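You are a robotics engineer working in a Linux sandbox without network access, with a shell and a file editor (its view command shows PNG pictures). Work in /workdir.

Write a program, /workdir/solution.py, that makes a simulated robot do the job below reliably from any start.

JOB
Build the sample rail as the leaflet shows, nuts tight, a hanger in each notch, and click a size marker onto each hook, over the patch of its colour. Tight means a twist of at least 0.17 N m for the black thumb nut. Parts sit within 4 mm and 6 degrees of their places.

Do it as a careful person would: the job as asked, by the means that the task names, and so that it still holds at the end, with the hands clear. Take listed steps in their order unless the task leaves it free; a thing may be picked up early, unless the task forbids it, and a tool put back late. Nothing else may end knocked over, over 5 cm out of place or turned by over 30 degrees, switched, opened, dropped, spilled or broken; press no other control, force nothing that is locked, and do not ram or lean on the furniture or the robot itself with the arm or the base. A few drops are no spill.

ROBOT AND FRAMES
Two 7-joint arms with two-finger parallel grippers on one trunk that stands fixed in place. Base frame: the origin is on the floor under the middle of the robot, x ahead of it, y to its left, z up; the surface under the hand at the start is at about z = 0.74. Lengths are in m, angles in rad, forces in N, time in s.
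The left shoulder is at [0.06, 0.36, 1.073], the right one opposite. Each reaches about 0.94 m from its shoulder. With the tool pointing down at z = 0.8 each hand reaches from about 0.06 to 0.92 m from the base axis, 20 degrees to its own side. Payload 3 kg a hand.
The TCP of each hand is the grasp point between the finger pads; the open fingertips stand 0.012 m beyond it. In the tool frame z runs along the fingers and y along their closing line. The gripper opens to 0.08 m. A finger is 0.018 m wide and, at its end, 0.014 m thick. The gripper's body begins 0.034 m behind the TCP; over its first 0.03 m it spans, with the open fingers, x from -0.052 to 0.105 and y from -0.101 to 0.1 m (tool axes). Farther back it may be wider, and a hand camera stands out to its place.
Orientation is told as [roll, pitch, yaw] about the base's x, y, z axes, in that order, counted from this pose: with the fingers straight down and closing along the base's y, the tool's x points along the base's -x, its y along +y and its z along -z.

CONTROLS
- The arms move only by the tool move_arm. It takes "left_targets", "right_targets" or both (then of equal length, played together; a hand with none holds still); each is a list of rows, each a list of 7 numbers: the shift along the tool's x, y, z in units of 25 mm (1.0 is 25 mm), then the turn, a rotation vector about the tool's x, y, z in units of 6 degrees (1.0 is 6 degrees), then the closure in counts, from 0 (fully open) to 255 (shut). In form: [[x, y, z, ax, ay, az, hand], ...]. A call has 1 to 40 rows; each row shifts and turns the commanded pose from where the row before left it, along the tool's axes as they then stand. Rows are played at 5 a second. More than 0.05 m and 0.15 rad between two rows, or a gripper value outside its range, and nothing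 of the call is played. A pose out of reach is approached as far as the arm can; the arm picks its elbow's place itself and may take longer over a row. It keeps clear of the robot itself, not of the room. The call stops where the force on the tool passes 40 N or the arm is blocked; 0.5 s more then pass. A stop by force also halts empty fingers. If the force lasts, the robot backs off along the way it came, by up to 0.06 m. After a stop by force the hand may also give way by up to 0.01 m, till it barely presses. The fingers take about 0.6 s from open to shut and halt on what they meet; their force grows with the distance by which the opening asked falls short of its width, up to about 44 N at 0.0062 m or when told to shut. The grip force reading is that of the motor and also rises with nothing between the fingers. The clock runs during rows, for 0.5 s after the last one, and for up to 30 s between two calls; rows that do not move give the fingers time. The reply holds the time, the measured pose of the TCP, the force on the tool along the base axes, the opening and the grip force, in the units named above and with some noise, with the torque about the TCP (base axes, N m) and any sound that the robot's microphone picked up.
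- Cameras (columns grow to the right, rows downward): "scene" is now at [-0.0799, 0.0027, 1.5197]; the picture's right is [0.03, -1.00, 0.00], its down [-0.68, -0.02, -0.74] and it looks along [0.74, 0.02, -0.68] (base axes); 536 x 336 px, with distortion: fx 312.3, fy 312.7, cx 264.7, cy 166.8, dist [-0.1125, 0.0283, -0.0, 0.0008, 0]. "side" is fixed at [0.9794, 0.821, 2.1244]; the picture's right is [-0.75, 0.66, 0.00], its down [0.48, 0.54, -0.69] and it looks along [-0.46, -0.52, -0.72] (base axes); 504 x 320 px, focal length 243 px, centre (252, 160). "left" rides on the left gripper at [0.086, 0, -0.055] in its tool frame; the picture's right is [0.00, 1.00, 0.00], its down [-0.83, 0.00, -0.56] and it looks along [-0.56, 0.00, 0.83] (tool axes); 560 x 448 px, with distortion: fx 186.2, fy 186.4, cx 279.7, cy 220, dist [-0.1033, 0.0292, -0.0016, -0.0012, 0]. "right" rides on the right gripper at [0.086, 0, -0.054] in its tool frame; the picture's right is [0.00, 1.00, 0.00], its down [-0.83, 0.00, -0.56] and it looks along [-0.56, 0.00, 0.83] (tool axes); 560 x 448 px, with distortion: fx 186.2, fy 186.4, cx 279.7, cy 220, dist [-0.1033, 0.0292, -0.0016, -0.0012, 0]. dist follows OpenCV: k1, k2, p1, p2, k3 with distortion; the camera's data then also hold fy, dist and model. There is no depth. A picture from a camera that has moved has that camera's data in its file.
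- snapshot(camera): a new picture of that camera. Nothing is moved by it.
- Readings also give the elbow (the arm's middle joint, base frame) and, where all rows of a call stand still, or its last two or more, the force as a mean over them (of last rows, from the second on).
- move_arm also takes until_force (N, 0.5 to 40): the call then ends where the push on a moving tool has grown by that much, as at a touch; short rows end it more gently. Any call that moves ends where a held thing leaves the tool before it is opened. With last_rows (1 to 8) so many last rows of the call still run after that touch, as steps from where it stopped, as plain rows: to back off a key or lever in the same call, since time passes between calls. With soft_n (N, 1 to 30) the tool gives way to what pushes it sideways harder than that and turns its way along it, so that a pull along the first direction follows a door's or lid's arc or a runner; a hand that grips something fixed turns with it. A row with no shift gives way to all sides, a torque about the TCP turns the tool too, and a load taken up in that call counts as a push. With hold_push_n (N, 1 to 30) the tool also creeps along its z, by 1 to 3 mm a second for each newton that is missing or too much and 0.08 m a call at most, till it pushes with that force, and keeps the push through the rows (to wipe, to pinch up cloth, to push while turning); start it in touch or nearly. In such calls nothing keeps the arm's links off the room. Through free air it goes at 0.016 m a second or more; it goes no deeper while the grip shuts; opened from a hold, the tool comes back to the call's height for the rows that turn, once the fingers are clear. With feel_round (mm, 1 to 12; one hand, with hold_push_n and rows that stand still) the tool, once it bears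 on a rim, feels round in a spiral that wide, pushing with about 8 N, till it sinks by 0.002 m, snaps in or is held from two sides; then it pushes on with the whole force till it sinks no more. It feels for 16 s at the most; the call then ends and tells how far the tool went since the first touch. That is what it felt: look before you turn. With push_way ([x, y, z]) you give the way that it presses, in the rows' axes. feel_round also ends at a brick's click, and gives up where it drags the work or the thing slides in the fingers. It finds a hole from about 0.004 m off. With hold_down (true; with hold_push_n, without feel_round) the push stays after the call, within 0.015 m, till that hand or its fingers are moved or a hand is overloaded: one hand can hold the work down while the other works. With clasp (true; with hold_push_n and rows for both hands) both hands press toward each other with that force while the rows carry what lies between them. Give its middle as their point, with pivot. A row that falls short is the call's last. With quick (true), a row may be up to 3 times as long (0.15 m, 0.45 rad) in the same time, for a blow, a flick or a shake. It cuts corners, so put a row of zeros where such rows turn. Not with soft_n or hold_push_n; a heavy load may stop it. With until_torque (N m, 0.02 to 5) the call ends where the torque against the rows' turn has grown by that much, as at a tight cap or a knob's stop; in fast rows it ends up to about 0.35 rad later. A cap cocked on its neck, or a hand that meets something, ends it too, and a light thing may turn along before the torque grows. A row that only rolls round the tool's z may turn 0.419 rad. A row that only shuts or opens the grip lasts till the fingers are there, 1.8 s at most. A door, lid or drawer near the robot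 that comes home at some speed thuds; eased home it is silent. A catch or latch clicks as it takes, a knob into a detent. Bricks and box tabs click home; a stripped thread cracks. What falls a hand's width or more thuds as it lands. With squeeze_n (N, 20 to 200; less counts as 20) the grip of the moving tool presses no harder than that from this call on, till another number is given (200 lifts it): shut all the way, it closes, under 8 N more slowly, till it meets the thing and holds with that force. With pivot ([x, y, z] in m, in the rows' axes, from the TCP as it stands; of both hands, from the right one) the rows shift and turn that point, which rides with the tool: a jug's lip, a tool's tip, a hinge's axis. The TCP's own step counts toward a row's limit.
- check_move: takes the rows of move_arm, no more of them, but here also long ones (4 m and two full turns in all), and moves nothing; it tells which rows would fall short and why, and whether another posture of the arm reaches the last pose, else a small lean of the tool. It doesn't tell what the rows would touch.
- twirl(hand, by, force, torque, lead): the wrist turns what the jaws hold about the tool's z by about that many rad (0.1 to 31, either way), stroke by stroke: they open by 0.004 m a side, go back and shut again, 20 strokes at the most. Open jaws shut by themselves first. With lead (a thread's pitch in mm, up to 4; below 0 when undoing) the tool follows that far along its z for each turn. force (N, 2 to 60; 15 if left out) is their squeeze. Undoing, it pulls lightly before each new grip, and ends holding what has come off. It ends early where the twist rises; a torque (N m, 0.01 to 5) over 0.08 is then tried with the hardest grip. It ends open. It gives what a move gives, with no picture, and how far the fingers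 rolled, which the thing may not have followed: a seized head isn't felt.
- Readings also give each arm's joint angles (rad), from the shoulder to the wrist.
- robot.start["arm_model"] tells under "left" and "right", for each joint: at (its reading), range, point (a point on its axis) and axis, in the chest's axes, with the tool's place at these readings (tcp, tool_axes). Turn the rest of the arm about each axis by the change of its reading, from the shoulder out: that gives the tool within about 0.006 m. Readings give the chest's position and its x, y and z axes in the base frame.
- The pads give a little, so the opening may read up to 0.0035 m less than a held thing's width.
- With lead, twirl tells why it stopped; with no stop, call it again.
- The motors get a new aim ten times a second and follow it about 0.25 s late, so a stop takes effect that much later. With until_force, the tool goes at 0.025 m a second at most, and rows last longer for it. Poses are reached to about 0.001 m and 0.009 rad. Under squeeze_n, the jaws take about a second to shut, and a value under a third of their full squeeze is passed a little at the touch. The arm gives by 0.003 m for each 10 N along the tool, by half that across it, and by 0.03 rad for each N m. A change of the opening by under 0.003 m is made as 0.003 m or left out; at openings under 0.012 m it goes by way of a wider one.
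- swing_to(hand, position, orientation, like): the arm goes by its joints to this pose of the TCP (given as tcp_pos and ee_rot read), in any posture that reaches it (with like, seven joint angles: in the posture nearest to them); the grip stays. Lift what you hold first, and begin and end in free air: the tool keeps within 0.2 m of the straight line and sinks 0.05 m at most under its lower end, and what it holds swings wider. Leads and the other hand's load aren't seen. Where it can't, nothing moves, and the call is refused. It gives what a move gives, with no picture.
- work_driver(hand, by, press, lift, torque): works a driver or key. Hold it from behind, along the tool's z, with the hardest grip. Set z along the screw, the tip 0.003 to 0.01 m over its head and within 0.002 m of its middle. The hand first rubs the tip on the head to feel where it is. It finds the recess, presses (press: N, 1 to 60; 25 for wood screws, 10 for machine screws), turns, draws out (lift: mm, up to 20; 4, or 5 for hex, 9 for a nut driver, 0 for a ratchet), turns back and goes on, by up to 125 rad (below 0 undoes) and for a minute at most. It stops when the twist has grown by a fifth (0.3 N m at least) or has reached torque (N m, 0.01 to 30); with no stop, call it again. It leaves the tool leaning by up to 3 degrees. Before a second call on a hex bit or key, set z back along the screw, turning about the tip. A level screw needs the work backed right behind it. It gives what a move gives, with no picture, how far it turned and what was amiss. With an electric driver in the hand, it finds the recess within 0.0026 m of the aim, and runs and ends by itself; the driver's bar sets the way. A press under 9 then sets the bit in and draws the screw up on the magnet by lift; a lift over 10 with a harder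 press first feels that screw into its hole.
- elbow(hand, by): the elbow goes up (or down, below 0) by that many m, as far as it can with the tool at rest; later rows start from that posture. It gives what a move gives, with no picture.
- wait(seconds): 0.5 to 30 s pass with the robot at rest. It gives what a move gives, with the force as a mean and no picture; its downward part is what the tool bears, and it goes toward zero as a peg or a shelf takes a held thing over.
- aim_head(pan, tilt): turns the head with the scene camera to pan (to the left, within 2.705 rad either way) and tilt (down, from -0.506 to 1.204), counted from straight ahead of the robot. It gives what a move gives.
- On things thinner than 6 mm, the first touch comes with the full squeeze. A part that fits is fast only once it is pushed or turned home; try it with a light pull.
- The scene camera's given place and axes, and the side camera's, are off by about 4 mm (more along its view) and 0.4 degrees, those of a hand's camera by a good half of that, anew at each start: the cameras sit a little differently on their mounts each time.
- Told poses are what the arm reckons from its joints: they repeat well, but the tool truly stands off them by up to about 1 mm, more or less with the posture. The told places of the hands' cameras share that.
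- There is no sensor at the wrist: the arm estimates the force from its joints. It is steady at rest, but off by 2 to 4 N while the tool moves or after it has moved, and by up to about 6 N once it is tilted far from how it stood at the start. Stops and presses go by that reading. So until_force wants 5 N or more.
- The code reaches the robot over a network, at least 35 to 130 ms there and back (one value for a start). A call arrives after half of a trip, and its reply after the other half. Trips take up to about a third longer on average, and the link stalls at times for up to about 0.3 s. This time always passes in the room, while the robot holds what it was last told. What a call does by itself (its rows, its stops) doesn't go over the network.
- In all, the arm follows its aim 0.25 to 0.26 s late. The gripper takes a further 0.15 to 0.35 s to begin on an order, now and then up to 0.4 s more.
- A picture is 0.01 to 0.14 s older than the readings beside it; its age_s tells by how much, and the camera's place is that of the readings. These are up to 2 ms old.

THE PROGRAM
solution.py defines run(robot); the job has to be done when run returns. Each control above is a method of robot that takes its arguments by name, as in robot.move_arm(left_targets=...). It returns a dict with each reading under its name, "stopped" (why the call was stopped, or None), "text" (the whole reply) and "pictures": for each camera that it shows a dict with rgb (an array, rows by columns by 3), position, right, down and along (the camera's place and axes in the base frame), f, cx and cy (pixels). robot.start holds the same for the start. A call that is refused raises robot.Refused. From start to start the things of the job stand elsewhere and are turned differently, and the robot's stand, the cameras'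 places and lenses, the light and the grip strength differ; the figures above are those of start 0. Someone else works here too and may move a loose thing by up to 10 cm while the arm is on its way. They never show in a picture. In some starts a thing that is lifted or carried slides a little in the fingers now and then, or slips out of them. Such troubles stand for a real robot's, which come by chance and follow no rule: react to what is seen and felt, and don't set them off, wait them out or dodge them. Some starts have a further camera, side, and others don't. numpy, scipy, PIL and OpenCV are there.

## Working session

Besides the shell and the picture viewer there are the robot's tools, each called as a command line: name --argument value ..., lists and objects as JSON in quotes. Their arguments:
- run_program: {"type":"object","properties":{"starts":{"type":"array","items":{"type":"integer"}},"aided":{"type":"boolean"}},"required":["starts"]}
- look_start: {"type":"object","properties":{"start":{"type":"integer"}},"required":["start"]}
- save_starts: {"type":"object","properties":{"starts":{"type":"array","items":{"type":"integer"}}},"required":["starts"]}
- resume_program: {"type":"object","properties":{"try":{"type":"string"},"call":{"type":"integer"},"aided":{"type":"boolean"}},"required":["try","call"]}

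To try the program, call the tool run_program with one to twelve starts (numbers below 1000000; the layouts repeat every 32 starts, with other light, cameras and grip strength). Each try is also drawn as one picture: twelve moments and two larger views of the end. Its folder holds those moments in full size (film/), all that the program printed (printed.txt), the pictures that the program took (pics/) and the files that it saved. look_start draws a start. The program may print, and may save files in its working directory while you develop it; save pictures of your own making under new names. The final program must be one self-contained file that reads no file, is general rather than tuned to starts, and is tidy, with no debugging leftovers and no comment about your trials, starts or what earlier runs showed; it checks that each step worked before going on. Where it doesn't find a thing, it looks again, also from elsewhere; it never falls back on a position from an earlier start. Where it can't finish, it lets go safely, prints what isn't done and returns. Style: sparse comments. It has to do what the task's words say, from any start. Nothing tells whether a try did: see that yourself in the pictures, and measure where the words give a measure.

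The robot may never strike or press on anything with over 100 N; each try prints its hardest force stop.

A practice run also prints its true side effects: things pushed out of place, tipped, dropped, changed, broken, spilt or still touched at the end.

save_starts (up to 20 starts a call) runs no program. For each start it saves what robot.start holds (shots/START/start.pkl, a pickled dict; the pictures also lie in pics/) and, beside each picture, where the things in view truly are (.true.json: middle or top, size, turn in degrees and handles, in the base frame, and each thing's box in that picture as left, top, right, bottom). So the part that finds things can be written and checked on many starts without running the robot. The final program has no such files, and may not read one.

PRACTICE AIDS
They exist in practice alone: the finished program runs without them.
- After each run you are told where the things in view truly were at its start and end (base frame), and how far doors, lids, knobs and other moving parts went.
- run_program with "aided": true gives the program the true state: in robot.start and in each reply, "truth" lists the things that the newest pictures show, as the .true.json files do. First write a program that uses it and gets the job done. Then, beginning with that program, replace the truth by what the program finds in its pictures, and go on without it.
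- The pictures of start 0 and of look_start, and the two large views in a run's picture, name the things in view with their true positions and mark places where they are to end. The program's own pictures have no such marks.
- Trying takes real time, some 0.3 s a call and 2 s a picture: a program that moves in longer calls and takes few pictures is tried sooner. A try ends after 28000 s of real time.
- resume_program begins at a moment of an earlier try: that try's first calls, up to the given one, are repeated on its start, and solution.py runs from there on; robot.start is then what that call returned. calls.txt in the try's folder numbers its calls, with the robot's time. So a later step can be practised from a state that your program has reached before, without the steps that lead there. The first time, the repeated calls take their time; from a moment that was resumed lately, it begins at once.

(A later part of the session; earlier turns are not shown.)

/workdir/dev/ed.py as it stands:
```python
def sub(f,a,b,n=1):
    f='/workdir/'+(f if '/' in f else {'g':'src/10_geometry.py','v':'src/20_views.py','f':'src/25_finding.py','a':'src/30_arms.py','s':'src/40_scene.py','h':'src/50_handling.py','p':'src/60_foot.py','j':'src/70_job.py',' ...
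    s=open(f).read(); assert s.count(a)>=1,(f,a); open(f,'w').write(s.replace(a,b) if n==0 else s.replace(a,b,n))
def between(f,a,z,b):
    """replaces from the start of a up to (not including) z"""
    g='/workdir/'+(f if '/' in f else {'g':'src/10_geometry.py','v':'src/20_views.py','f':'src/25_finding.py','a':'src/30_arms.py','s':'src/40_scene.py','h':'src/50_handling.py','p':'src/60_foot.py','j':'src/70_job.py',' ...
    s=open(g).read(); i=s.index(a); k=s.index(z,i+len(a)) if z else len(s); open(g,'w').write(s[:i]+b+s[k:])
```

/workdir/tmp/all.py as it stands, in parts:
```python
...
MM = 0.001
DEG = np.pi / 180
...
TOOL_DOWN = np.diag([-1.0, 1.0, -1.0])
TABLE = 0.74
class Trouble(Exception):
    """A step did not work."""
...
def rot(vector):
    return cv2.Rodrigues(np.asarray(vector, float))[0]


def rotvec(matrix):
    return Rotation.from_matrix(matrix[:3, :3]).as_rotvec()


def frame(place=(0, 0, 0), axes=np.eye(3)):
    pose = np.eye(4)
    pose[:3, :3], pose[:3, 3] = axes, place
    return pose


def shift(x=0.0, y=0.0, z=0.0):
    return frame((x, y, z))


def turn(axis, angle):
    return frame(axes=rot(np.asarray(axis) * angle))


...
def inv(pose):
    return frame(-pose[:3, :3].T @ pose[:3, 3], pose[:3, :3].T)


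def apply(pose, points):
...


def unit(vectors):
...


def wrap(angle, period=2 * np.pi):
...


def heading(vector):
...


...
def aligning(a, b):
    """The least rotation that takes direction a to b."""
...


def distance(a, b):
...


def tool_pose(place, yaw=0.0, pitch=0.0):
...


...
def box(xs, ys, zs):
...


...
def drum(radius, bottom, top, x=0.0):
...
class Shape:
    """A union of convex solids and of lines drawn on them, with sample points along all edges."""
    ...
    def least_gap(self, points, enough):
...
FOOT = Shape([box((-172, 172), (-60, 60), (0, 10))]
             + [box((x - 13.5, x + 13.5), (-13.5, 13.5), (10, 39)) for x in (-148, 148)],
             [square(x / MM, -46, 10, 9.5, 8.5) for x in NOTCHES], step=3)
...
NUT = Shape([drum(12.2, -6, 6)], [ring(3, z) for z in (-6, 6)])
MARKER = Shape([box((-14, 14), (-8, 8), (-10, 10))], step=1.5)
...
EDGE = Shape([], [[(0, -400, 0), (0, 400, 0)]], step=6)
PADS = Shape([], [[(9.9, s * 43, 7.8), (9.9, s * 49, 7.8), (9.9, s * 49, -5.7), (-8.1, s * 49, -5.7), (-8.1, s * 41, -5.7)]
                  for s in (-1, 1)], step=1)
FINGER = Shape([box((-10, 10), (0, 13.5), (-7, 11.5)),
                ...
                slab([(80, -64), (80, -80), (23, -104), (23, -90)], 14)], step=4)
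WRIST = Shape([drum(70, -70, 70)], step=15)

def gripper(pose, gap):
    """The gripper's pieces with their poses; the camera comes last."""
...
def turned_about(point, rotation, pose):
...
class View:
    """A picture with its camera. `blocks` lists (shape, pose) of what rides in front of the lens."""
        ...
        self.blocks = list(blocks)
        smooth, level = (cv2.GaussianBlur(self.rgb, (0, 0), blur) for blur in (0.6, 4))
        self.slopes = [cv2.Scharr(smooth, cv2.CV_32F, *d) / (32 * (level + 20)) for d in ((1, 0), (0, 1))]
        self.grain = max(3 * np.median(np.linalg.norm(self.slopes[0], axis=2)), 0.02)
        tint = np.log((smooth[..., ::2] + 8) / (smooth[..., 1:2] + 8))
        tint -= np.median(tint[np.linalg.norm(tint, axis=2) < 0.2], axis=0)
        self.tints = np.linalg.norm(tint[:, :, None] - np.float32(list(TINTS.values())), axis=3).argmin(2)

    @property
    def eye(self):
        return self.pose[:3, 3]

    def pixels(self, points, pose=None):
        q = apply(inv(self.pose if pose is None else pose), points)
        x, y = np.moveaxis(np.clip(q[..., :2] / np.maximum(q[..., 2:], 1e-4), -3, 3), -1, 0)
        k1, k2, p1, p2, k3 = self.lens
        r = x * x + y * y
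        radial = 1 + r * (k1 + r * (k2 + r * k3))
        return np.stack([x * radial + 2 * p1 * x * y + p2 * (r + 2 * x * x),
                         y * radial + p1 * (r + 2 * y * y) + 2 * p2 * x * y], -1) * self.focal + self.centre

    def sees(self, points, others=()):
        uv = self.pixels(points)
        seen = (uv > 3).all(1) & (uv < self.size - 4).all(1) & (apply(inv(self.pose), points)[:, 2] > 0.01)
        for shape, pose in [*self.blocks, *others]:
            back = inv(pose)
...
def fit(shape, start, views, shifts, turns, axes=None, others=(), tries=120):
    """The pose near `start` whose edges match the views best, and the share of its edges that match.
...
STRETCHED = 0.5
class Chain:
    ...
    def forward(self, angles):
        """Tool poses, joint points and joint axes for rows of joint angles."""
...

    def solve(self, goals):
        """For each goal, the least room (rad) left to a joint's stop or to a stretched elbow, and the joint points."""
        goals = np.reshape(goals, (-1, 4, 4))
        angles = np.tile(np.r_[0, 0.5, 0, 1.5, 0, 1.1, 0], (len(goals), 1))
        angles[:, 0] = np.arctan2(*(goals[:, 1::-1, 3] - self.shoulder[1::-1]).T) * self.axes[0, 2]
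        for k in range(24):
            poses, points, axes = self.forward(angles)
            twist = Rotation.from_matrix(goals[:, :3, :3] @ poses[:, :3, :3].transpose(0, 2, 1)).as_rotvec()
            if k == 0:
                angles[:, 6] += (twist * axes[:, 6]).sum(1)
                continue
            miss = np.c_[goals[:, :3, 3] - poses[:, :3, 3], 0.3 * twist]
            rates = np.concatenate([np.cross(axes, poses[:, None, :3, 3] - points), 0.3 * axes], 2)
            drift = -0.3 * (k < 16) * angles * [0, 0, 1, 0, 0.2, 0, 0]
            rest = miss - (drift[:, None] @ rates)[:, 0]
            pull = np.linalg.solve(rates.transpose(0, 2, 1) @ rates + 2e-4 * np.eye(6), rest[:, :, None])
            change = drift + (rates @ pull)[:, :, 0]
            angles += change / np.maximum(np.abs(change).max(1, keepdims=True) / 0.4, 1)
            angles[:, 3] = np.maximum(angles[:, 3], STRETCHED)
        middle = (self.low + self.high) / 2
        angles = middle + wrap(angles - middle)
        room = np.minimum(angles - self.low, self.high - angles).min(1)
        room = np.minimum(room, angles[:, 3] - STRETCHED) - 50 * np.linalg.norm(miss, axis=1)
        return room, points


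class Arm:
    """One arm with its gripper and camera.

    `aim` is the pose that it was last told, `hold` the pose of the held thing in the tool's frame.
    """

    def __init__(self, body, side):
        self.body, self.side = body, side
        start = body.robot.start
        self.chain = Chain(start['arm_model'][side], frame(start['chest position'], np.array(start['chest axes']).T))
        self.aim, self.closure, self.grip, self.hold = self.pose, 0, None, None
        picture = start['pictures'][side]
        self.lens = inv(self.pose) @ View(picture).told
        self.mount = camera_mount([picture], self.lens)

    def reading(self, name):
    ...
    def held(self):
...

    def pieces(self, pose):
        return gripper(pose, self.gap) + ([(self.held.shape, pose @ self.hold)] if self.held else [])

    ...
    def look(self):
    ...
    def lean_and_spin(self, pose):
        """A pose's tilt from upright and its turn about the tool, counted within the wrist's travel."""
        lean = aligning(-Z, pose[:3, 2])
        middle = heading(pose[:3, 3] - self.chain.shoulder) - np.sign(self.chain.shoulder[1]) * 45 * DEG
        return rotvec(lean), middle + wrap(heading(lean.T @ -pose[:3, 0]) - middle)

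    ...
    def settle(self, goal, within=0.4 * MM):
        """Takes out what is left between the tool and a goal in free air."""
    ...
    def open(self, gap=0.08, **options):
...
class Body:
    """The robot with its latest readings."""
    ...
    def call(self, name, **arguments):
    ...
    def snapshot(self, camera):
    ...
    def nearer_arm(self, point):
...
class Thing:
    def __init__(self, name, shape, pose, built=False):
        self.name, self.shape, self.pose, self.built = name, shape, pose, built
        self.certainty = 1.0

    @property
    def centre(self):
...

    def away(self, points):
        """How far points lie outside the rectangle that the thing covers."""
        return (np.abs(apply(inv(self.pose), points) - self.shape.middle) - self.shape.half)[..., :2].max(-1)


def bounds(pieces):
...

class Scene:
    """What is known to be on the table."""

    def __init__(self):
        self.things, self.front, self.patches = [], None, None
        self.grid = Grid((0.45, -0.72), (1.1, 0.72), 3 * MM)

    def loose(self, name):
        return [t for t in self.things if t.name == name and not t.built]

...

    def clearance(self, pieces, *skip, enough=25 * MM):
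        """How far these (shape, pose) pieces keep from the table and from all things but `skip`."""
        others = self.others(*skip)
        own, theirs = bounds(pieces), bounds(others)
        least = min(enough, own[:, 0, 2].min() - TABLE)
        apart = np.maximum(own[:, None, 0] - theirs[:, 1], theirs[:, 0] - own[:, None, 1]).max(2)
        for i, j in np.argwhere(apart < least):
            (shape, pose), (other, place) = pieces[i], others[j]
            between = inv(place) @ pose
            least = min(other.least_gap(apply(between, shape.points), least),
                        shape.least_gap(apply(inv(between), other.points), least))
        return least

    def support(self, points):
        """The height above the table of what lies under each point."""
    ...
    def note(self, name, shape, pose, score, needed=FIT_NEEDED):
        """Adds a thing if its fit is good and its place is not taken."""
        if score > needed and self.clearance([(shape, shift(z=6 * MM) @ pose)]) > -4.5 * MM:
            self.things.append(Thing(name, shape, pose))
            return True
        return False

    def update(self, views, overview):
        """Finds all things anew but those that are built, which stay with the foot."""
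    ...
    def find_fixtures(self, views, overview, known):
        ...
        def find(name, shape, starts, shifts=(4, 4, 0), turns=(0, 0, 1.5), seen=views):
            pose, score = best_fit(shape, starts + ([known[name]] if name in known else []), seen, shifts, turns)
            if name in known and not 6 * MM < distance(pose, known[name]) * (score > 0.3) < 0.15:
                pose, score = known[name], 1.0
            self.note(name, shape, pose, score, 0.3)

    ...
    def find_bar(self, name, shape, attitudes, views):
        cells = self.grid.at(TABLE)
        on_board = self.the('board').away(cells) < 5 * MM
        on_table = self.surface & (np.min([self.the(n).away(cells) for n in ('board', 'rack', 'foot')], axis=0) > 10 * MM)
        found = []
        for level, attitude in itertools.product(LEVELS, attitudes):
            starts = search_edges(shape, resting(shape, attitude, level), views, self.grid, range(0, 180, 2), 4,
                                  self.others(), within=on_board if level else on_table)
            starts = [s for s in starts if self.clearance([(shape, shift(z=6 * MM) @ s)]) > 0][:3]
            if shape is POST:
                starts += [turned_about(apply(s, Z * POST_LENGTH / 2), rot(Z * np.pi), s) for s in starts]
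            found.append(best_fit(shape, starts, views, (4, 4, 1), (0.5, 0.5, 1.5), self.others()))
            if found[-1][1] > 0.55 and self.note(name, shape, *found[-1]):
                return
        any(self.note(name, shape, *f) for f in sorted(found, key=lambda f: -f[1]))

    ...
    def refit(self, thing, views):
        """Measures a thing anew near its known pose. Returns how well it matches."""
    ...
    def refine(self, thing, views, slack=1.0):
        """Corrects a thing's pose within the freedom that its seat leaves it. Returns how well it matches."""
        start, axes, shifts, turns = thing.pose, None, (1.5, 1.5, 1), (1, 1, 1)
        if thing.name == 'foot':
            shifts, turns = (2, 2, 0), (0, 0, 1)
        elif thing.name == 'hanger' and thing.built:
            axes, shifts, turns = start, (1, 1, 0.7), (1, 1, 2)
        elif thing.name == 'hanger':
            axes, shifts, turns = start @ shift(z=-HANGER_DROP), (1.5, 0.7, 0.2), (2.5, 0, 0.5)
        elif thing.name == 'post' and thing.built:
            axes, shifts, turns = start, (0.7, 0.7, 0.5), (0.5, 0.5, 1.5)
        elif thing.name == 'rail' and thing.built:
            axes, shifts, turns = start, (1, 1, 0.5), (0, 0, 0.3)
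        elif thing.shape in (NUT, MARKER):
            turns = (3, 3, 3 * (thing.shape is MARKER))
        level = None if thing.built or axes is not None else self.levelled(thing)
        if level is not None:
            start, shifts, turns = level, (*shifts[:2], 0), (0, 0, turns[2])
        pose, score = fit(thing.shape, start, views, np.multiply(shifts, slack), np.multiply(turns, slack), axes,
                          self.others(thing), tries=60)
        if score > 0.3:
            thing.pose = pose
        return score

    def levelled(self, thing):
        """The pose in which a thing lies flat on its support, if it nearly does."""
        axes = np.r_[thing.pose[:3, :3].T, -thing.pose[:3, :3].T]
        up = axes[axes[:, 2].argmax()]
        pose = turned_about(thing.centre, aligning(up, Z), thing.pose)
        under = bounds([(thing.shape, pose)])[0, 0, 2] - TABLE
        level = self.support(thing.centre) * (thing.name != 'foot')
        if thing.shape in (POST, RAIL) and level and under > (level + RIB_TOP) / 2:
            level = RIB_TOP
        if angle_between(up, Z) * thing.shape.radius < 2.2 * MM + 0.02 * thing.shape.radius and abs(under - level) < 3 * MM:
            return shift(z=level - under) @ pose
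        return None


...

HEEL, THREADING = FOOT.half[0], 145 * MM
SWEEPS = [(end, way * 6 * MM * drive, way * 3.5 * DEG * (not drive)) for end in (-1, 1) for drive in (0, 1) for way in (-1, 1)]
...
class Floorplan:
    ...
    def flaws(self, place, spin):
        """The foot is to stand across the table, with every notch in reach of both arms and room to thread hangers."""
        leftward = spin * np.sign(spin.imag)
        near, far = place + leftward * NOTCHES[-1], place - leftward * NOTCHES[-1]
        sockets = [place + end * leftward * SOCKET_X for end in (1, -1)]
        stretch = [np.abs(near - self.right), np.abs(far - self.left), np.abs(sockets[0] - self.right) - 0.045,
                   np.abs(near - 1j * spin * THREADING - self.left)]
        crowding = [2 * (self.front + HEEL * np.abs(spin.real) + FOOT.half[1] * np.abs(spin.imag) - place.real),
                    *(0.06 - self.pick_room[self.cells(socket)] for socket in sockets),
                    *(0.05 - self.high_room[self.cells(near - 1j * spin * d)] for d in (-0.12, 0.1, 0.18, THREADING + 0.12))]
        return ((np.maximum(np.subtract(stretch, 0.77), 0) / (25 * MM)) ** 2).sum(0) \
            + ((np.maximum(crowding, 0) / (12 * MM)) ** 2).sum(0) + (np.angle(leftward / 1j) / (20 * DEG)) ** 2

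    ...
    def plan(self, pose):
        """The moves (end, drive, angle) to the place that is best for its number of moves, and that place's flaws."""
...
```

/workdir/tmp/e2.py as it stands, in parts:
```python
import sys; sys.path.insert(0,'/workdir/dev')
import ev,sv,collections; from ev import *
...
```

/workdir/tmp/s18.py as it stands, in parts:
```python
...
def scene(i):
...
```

```bash
cd /workdir
python - <<'E'
import sys; sys.path.insert(0,'/workdir/dev')
from ed import *
sub('g','''PADS = Shape([], [[(9.9, s * 43, 7.8), (9.9, s * 49, 7.8), (9.9, s * 49, -5.7), (-8.1, s * 49, -5.7), (-8.1, s * 41, -5.7)]
                  for s in (-1, 1)], step=1)''','''PADS = Shape([], [[(9.9, s * 42.6, 7.8), (9.9, s * 48.5, 7.8), (9.9, s * 48.5, -5.7), (-8.1, s * 48.5, -5.7),
                   (-8.1, s * 40.6, -5.7)] for s in (-1, 1)], step=1)''')
sub('g','WRIST = Shape([drum(70, -70, 70)], step=15)','''FOREARM = Shape([drum(52, -55, 130)[:, [0, 2, 1]], np.r_[box((-48, 48), (55, 125), (0,)), drum(60, 200, 390)]], step=15)''')
# arms
between('a','    def solve(self','class Arm:','''    def solve(self, goals):
        """For each goal: the least room (rad) to a joint's stop or a stretched elbow, the angles, the forearm's pose."""
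        goals = np.reshape(goals, (-1, 4, 4))
        angles = np.tile(np.r_[0, 0.5, 0, 1.5, 0, 1.1, 0], (len(goals), 1))
        angles[:, 0] = np.arctan2(*(goals[:, 1::-1, 3] - self.shoulder[1::-1]).T) * self.axes[0, 2]
        for k in range(24):
            poses, points, axes = self.forward(angles)
            twist = Rotation.from_matrix(goals[:, :3, :3] @ poses[:, :3, :3].transpose(0, 2, 1)).as_rotvec()
            if k == 0:
                angles[:, 6] += (twist * axes[:, 6]).sum(1)
                continue
            miss = np.c_[goals[:, :3, 3] - poses[:, :3, 3], 0.3 * twist]
            rates = np.concatenate([np.cross(axes, poses[:, None, :3, 3] - points), 0.3 * axes], 2)
            drift = -0.3 * (k < 16) * angles * [0, 0, 1, 0, 0.2, 0, 0]
            rest = miss - (drift[:, None] @ rates)[:, 0]
            pull = np.linalg.solve(rates.transpose(0, 2, 1) @ rates + 2e-4 * np.eye(6), rest[:, :, None])
            change = drift + (rates @ pull)[:, :, 0]
            angles += change / np.maximum(np.abs(change).max(1, keepdims=True) / 0.4, 1)
            angles[:, 3] = np.maximum(angles[:, 3], STRETCHED)
        middle = (self.low + self.high) / 2
        angles = middle + wrap(angles - middle)
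        room = np.minimum(angles - self.low, self.high - angles).min(1)
        room = np.minimum(room, angles[:, 3] - STRETCHED) - 50 * np.linalg.norm(miss, axis=1)
        return room, angles, self.forearms(angles)

    def forearms(self, angles):
        """Poses at the wrist, with y toward the side that it bulges to and z toward the elbow."""
        _, points, axes = self.forward(angles)
        inward, back = axes[:, 5] * -np.sign(self.shoulder[1] * self.axes[5, 1]), -axes[:, 4]
        return [frame(p, np.c_[np.cross(y, z), y, z]) for p, y, z in zip(points[:, 5], inward, back)]


''')
sub('a','''    def pieces(self, pose):
''','''    @property
    def other(self):
        return next(arm for arm in self.body.arms if arm is not self)

    @property
    def outward(self):
        return np.sign(self.chain.shoulder[1])

    def pieces(self, pose):
''')
sub('a',"- np.sign(self.chain.shoulder[1]) * 45 * DEG","- self.outward * 45 * DEG")
sub('a','''        self.aim, self.closure, self.grip, self.hold = self.pose, 0, None, None
''','''        self.aim, self.closure, self.grip, self.hold = self.pose, 0, None, None
''')
# scene
sub('s','''    def clearance(self, pieces, *skip, enough=25 * MM):
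        """How far these (shape, pose) pieces keep from the table and from all things but `skip`."""
        others = self.others(*skip)
        own, theirs = bounds(pieces), bounds(others)
        least = min(enough, own[:, 0, 2].min() - TABLE)
        apart = np.maximum(own[:, None, 0] - theirs[:, 1], theirs[:, 0] - own[:, None, 1]).max(2)
        for i, j in np.argwhere(apart < least):
            (shape, pose), (other, place) = pieces[i], others[j]
            between = inv(place) @ pose
            least = min(other.least_gap(apply(between, shape.points), least),
                        shape.least_gap(apply(inv(between), other.points), least))
        return least

''','')
sub('s','''class Scene:
''','''def clearance(pieces, others, enough=25 * MM):
    """How far these (shape, pose) pieces keep from the others and from the table."""
    own, theirs = bounds(pieces), bounds(others)
    least = min(enough, own[:, 0, 2].min() - TABLE)
    apart = np.maximum(own[:, None, 0] - theirs[:, 1], theirs[:, 0] - own[:, None, 1]).max(2)
    for i, j in np.argwhere(apart < least):
        (shape, pose), (other, place) = pieces[i], others[j]
        between = inv(place) @ pose
        least = min(other.least_gap(apply(between, shape.points), least),
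                    shape.least_gap(apply(inv(between), other.points), least))
    return least


class Scene:
''')
sub('s',"self.clearance([(shape, shift(z=6 * MM) @ pose)])","clearance([(shape, shift(z=6 * MM) @ pose)], self.others())")
sub('s',"self.clearance([(shape, shift(z=6 * MM) @ s)])","clearance([(shape, shift(z=6 * MM) @ s)], self.others())")
sub('s','''            if name in known and not 6 * MM < distance(pose, known[name]) * (score > 0.3) < 0.15:
                pose, score = known[name], 1.0
''','''            if name in known:
                moved = np.abs(apply(pose, shape.corners) - apply(known[name], shape.corners)).max()
                if score < 0.3 or not 5 * MM < moved < 0.2:
                    pose, score = known[name], 1.0
''')
sub('s',"        self.certainty = 1.0\n","        self.certainty, self.home = 1.0, pose\n")
sub('s',"        elif thing.name == 'hanger':\n","        elif thing.name == 'hanger' and thing.stands:\n")
sub('s','''    def away(self, points):''','''    @property
    def stands(self):
        return self.pose[2, 2] > 0.95 and self.centre[2] < TABLE + 0.08

    def away(self, points):''')
sub('s',"and abs(under - level) < 3 * MM:","and -6 * MM < under - level < 3 * MM:")
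# foot plan
sub('p',"HEEL, THREADING = FOOT.half[0], 145 * MM","HEEL = FOOT.half[0]")
sub('p','''np.abs(sockets[0] - self.right) - 0.045,
                   np.abs(near - 1j * spin * THREADING - self.left)]''','''np.abs(sockets[0] - self.right) - 0.045]''')
sub('p',"for d in (-0.12, 0.1, 0.18, THREADING + 0.12))]","for d in (-0.12, 0.1, 0.17, 0.24)),\n                    0.3 * (self.front + 0.125 - place.real)]")
E
cat > src/50_handling.py <<'E'


# ---------------------------------------------------------------- handling

PARK = (0.45, 0.5, 1.08)
SURVEYS = (((0.68, 0.38, 1.03), (0.66, 0.12, 1.02), (0.66, -0.08, 1.0), (0.69, -0.36, 1.0)),
           ((0.62, 0.28, 1.06), (0.56, 0.05, 1.0), (0.56, -0.2, 0.99), (0.76, -0.28, 0.99), (0.66, -0.48, 0.99)))
PECKS = np.array([(0, 0), (2, 0), (-2, 0), (0, 2), (0, -2), (3.5, 0), (-3.5, 0), (2, 2), (-2, -2), (2, -2), (-2, 2)]) * MM
HOVER = 45 * MM
TOUCH = 10


class Grip:
    """A way to take a thing: the pads shut along `axis` on `point`, with the fingertips `depth` past it.

    The hand comes from above, or from the thing's own direction `up`, and is tilted about the axis.
    """

    def __init__(self, thing, point, axis, width, depth, tilt, cost=0.0, up=None):
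        self.thing, self.point, self.axis, self.width, self.depth = thing, point, axis, width, depth
        self.tilt, self.cost, self.up = tilt * DEG, cost, up
        self.opening = max(width + 9 * MM, 20 * MM)

    @property
    def pose(self):
        across = self.thing.pose[:3, :3] @ self.axis
        if self.up is None:
            axes = rot(Z * (heading(across) - 90 * DEG)) @ rot(X * np.clip(across[2], -10 * DEG, 10 * DEG))
        else:
            axes = self.thing.pose[:3, :3] @ np.c_[np.cross(self.axis, self.up), self.axis, self.up]
        rise = 12 * MM * np.cos(self.tilt) + 10 * MM * abs(np.sin(self.tilt)) - self.depth
        return frame(apply(self.thing.pose, self.point) + axes[:, 2] * rise, axes @ rot(Y * self.tilt) @ TOOL_DOWN)

    def hold(self, tool):
        """The thing's pose in the tool's frame once the pads have shut on it."""
        hold = inv(tool) @ self.thing.pose
        point = apply(hold, self.point)
        return shift(y=-point[1]) @ turned_about(point, aligning(hold[:3, :3] @ self.axis, Y), hold)


class Worker:
    """Moves, looks, takes and sets down. `failed` lists the tool poses that led to trouble in this step."""

    def __init__(self, robot):
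        self.body, self.scene = Body(robot), Scene()
        self.failed, self.bound_for = [], np.eye(4)

    def obstacles(self, arm, *skip):
        pieces, other = self.scene.others(arm.held, *skip), arm.other
        if other.held:
            pieces += gripper(other.pose, other.gap) + [(FOREARM, *other.chain.forearms(other.reading('joint angles')[None]))]
        return pieces

    def awkwardness(self, arm, poses):
        """A cost for each tool pose, endless where the joints or the forearm have no room."""
        costs, obstacles = [], self.obstacles(arm)
        for pose, room, angles, forearm in zip(poses, *arm.chain.solve(poses)):
            free = clearance([(FOREARM, forearm)], obstacles, 40 * MM) if room > 0.04 else 0
            twist = wrap(arm.lean_and_spin(pose)[1] - heading(pose[:3, 3] - arm.chain.shoulder))
            failures = sum(distance(pose, f) < 0.08 and np.linalg.norm(rotvec(inv(pose) @ f)) < 0.4 for f in self.failed)
            costs.append(max(0.0, 1 - room / 0.35) ** 2 + 0.15 * twist ** 2 + (2 - free / (20 * MM)) ** 2 + 2 * failures
                         if free > 12 * MM else np.inf)
        return np.array(costs)

    def raised(self, arm, pose, height):
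        """A pose lifted to a height, and drawn toward the shoulder as far as the reach demands."""
        if pose[2, 3] >= height:
            return pose
        inward = unit((arm.chain.shoulder - pose[:3, 3]) * (1, 1, 0))
        poses = [frame(inward * d + Z * (height - pose[2, 3])) @ pose for d in np.arange(0, 0.15, 0.015)]
        return poses[np.argmax(arm.chain.solve(poses)[0] > 0.04)]

    def route(self, arm, goal):
        """The lowest way up, across and down on which the arm and its load keep clear."""
        obstacles = self.obstacles(arm)

        def room(pose, forearm):
            return clearance(arm.pieces(pose) + [(FOREARM, forearm)], obstacles)

        def clear(start, end, needed):
            poses = arm.way(start, end, 15 * MM, 0.1)
            reach, angles, forearms = arm.chain.solve(poses)
            return reach.min() > min(reaches.min(), 0) - 0.3 and np.abs(np.diff(angles, axis=0)).max(initial=0) < 1.5 \
                and all(room(*at) > needed for at in zip(poses, forearms))

        reaches, _, ends = arm.chain.solve([arm.aim, goal])
        leaving, arriving = (min(room(*at), 15 * MM) - 2 * MM for at in zip((arm.aim, goal), ends))
        for height in np.r_[0, np.arange(min(arm.aim[2, 3], goal[2, 3]) + 0.03, 1.25, 0.03)]:
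            up, over = self.raised(arm, arm.aim, height), self.raised(arm, goal, height)
            across = 15 * MM if height else max(min(leaving, arriving), 8 * MM)
            if clear(up, over, across) and clear(arm.aim, up, leaving) and clear(over, goal, arriving):
                return [p for p in (up, over) if p is not arm.aim and p is not goal] + [goal]
        raise Trouble(f'there is no clear way for the {arm.side} arm')

    def park(self, arm):
        place = np.multiply(PARK, (1, arm.outward, 1))
        if np.linalg.norm(arm.aim[:3, 3] - place) > 0.02:
            try:
                way = self.route(arm, tool_pose(place))
            except Trouble:
                back = arm.aim @ shift(z=-30 * MM)
                way = [back, self.raised(arm, back, 1.1), tool_pose(place)]
            arm.move(*way)
        if abs(arm.reading('joint angles')[2]) > 0.35 and arm.pose[2, 3] > 1 or np.linalg.norm(arm.pose[:3, 3] - place) > 0.02:
            self.body.call('swing_to', hand=arm.side, position=list(place), orientation=[0, 0, 0], like=list(arm.chain.zero))
            arm.aim = arm.pose

    def move(self, arm, *goals, **options):
        stopped = arm.move(*goals, **options)
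        if stopped and (stopped != 'out of reach' or distance(arm.pose, goals[-1]) > 10 * MM):
            raise Trouble(f'the {arm.side} arm was stopped: {stopped}')

    def travel(self, arm, goal):
        if not arm.other.held:
            self.park(arm.other)
        self.bound_for = goal
        self.move(arm, *self.route(arm, goal), rest=2)
        sag = arm.chain.forward(arm.chain.solve([goal])[1])[1][0, 3, 2] - arm.reading('elbow')[2]
        if sag > 15 * MM and not arm.held:
            self.body.call('elbow', hand=arm.side, by=float(sag))
            arm.move(arm.pose, rest=1)
        arm.aim = arm.pose

    def survey(self, needed):
        """Finds everything on the table; looks again from elsewhere while something that is needed is missing."""
        views = []
        for places in SURVEYS:
            for place in places:
                arm = self.body.nearer_arm(place)
                self.travel(arm, tool_pose(place))
                views.append(arm.look())
            self.park(arm)
            try:
                self.scene.update(views, View(self.body.snapshot('scene')))
            except Trouble:
                if places is SURVEYS[-1]:
                    raise
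                continue
            if all(len(self.scene.loose(name)) >= needed.count(name) for name in needed):
                return

    def look_at(self, arm, point, turned, back=55 * MM):
        """A view of a point, with the camera swung by `turned` degrees off the line from the shoulder."""
        ahead = heading(point - arm.chain.shoulder)
        options = list(itertools.product((0, -20, 20, -40, 40), (0, 15, 30), (0, 35, 70, 120, 170)))
        poses = [frame(point, rot(Z * ahead) @ rot(Y * -lean * DEG)) @ tool_pose(Z * (back + more * MM), (turned + swing) * DEG)
                 for swing, lean, more in options]
        costs = self.awkwardness(arm, poses) + np.abs(options) @ (0.04, 0.02, 0.02)
        for k in np.argsort(costs):
            if costs[k] < np.inf and clearance(arm.pieces(poses[k]), self.obstacles(arm)) > 15 * MM:
                self.travel(arm, poses[k])
                return arm.look()
        raise Trouble('a place is out of sight')

    def inspect(self, arm, thing, point=None, back=55 * MM):
        """Measures a thing from two sides, and the loose things next to it. Returns the views."""
        point = thing.centre if point is None else point
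        if arm.gap < 0.05:
            arm.open()
        views = [self.look_at(arm, point, turned, back) for turned in (35, -35)]
        score = self.scene.refit(thing, views)
        if score > 0.3 and thing.certainty < 0.3:
            turned = wrap(heading(thing.pose[:3, 2]) - heading(point - arm.chain.shoulder), np.pi) / DEG
            views.append(self.look_at(arm, thing.centre, turned, 40 * MM))
            score = self.scene.refit(thing, views)
        if score < 0.33:
            raise Missing(thing)
        for other in self.scene.things:
            if other.shape in (NUT, MARKER) and not other.built and 0 < np.linalg.norm(other.centre - thing.centre) < 0.06:
                self.scene.refit(other, views)
        return views

    @staticmethod
    def tightness(tools, opening, obstacles):
        """A cost for how near the gripper comes to things at these poses, endless where it touches."""
        room = min(clearance(gripper(tool, opening), obstacles, 8 * MM) for tool in tools)
        return ((8 * MM - room) / (4 * MM)) ** 2 if room > -0.5 * MM else np.inf

    def choose(self, arm, grips, goals, also=()):
        """The least cost of a grip with one of the thing's `goals` for it, and the two. The poses `also` come on top."""
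        def backed(tools):
            return [tool @ shift(z=-back) for tool in tools for back in (0, 0.012, 0.026, HOVER)]

        def strain(tools):
            return self.awkwardness(arm, [t @ shift(z=-back) for t in tools for back in (0, HOVER)]).reshape(-1, 2).max(1)

        best = (np.inf, None, None)
        costs = strain([g.pose for g in grips]) + [g.cost for g in grips] if grips else []
        for k in np.argsort(costs):
            grip, cost = grips[k], costs[k]
            if cost >= best[0]:
                break
            obstacles, tool_at = self.obstacles(arm, grip.thing), inv(grip.hold(grip.pose))
            tools = [grip.pose, *(pose @ tool_at for pose in also)]
            cost += self.tightness(backed(tools), grip.opening, obstacles) + (strain(tools[1:]).max() if also else 0)
            options = [(extra, goal) for extra, goal in goals(grip) if cost + extra < best[0]] if cost < best[0] else []
            if not options:
                continue
            tools = [goal @ tool_at for _, goal in options]
            totals = cost + strain(tools) + [extra for extra, _ in options]
            for j in np.argsort(totals):
                if totals[j] < best[0]:
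                    total = totals[j] + self.tightness(backed([tools[j]]), grip.opening, obstacles)
                    best = min(best, (total, grip, options[j][1]), key=lambda b: b[0])
        return best

    def grasp(self, arm, grip, views=()):
        """Looks once more from just above, then shuts the fingers on the thing."""
        thing = grip.thing
        arm.open(grip.opening)
        self.travel(arm, grip.pose @ shift(z=-HOVER))
        view = arm.look()
        self.scene.refine(thing, [*views, view], 1 if views else 2)
        if fit(thing.shape, thing.pose, [view], 0.5, 0.2, others=self.obstacles(arm, thing), tries=4)[1] < 0.3:
            raise Missing(thing)
        self.move(arm, grip.pose @ shift(z=-0.7 * HOVER), step=15 * MM)
        if arm.move(grip.pose, step=5 * MM, until_force=TOUCH):
            if distance(arm.pose, grip.pose) > 3 * MM:
                raise Trouble(f'something is in the way to the {thing.name}')
            arm.move(arm.pose @ shift(z=-1 * MM))
        tool = arm.pose
        arm.open(0, squeeze_n=200)
        if not -3.5 * MM < arm.gap - grip.width < 2.5 * MM:
            arm.open(grip.opening)
            raise Trouble(f'the {thing.name} is not between the pads')
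        arm.grip, arm.hold = grip, grip.hold(tool)

    def take(self, arm, grip, views=()):
        self.grasp(arm, grip, views)
        grip.thing.home = grip.thing.pose
        self.move(arm, self.raised(arm, arm.aim, arm.aim[2, 3] + 25 * MM), step=12 * MM)

    def pick(self, thing, grips, goals, views=(), also=(), aids=()):
        """Takes a thing in a grip that suits one of its goals. Returns the arm and that goal.

        If it lies wrongly for that, the other hand first lifts it in one of the `aids` and holds it out.
        """
        nearer = self.body.nearer_arm(thing.centre)
        for arm in (nearer, nearer.other):
            _, grip, goal = self.choose(arm, grips, goals, also)
            if grip:
                self.take(arm, grip, views)
                return arm, goal
        helper = self.hold_out(thing, aids, grips, goals, views, also)
        arm = helper.other
        _, grip, goal = self.choose(arm, grips, goals, also)
        if not grip:
            raise Trouble(f'the {arm.side} hand cannot take the {thing.name} over')
        self.grasp(arm, grip)
        self.release(helper, 70 * MM)
        arm.hold = grip.hold(arm.pose)
        helper.grip, thing.home = None, self.scene.upright_place(thing)
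        self.park(helper)
        return arm, goal

    def hold_out(self, thing, aids, grips, goals, views, also):
        """Lifts a thing in one of the aids and holds it where the other hand can take it. Returns the arm."""
        lying, plans = thing.pose, []
        aids = [aid for aid in aids if any(clearance(gripper(shift(z=1) @ aid.pose, aid.opening),
                                                     gripper(shift(z=1) @ g.pose, g.opening)) > 15 * MM for g in grips)]
        for helper in self.body.arms:
            if not aids or self.awkwardness(helper, [aid.pose for aid in aids]).min() == np.inf:
                continue
            offers = []
            for y, z, roll, yaw in itertools.product((-0.15, 0, 0.15), (1.02, 1.1), (45, 90), (0, 180)):
                thing.pose = shift(0.62, y, z) @ turn(X, helper.outward * roll * DEG) @ turn(Z, yaw * DEG)
                if clearance([(thing.shape, thing.pose)], self.scene.others(thing)) > 20 * MM:
                    offers.append((self.choose(helper.other, grips, goals, also)[0] + 5 * (z - 1), thing.pose))
            thing.pose = lying
            plans.append((*self.choose(helper, aids, lambda aid: [
                offer for offer in offers if (offer[1] @ inv(aid.hold(aid.pose)))[1, 2] * helper.outward < 0.1]), helper))
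        _, aid, offer, helper = min(plans, key=lambda plan: plan[0], default=[None] * 4)
        if not aid:
            self.bound_for = frame(thing.centre)
            raise Trouble(f'no grip on the {thing.name} will do')
        self.take(helper, aid, views)
        self.travel(helper, offer @ inv(helper.hold))
        self.check_hold(helper)
        thing.pose = helper.pose @ helper.hold
        return helper

    def check_hold(self, arm):
        """Notices if the held thing has slid in the fingers. Returns the view."""
        thing = arm.held
        if arm.gap < max(arm.grip.width - 6 * MM, 1 * MM):
            raise Trouble(f'the {thing.name} slipped out')
        view = arm.look()
        known = view.tool @ arm.hold
        shifts = 1 + 1.7 * np.abs(view.tool[2, :3])
        pose, score = fit(thing.shape, known, [view], shifts * (1, 0.2, 1), (0.2, 2 + 2 * (thing.shape.radius < 0.03), 0.2), view.tool)
        GAIN[:] = score, fit(thing.shape, known, [view], 0.3, 0.1, view.tool, tries=4)[1]  #dev
        if score > max(fit(thing.shape, known, [view], 0.3, 0.1, view.tool, tries=4)[1] + 0.1, 0.3):
            arm.hold = inv(view.tool) @ pose
        view.blocks.append((thing.shape, view.tool @ arm.hold))
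        return view

    def bring(self, arm, pose):
        """Takes the held thing exactly to a pose near by."""
        self.move(arm, pose @ inv(arm.hold), step=15 * MM)
        arm.settle(pose @ inv(arm.hold))

    def insert(self, arm, goal, entry):
        """Lowers the held thing into a seat that it meets `entry` above its goal; where it bears on the rim,
        tries the places around. Returns the goal as found."""
        def left():
            return (arm.pose @ arm.hold)[2, 3] - goal[2, 3]

        across = unit(arm.aim[:3, 1] * (1, 1, 0))
        for peck in PECKS:
            aimed = frame(peck @ [np.cross(across, Z), across]) @ goal
            self.bring(arm, shift(z=entry + 4 * MM) @ aimed)
            stopped = arm.move(shift(z=-left() - 3 * MM) @ arm.aim, step=min(entry / 4, 4 * MM), until_force=8)
            arm.aim = arm.pose
            if 'left the tool' in str(stopped):
                break
            if left() < min(0.62 * entry, 8 * MM):
                return aimed
            self.move(arm, shift(z=entry + 6 * MM - left()) @ arm.aim, step=10 * MM, rest=1)
            self.check_hold(arm)
        raise Trouble(f'the {arm.held.name} does not go into its seat')

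    def release(self, arm, back=HOVER):
        arm.held.pose = arm.pose @ arm.hold
        opening, arm.grip = arm.grip.opening, None
        arm.open(opening)
        arm.move(arm.aim @ shift(z=-back), step=20 * MM)

    def set_down(self, arm, goal):
        self.travel(arm, shift(z=30 * MM) @ goal @ inv(arm.hold))
        self.check_hold(arm)
        self.bring(arm, shift(z=15 * MM) @ goal)
        if arm.move(goal @ inv(arm.hold), step=3 * MM, until_force=7):
            arm.move(shift(z=1 * MM) @ arm.pose)
        self.release(arm)

    def recover(self):
        """Leaves both hands empty and clear: what they still hold goes back onto the table."""
        for arm in self.body.arms:
            arm.aim = arm.pose
            if arm.held and (arm.gap < 1 * MM or arm.held.name == 'foot'):
                self.release(arm, 20 * MM)
        for arm in sorted(self.body.arms, key=lambda arm: bool(arm.held)):
            if arm.held:
                self.set_down(arm, arm.held.home)
            self.park(arm)
            arm.open()
GAIN = [0, 0]  #dev
E
```

```text
(no output)
```

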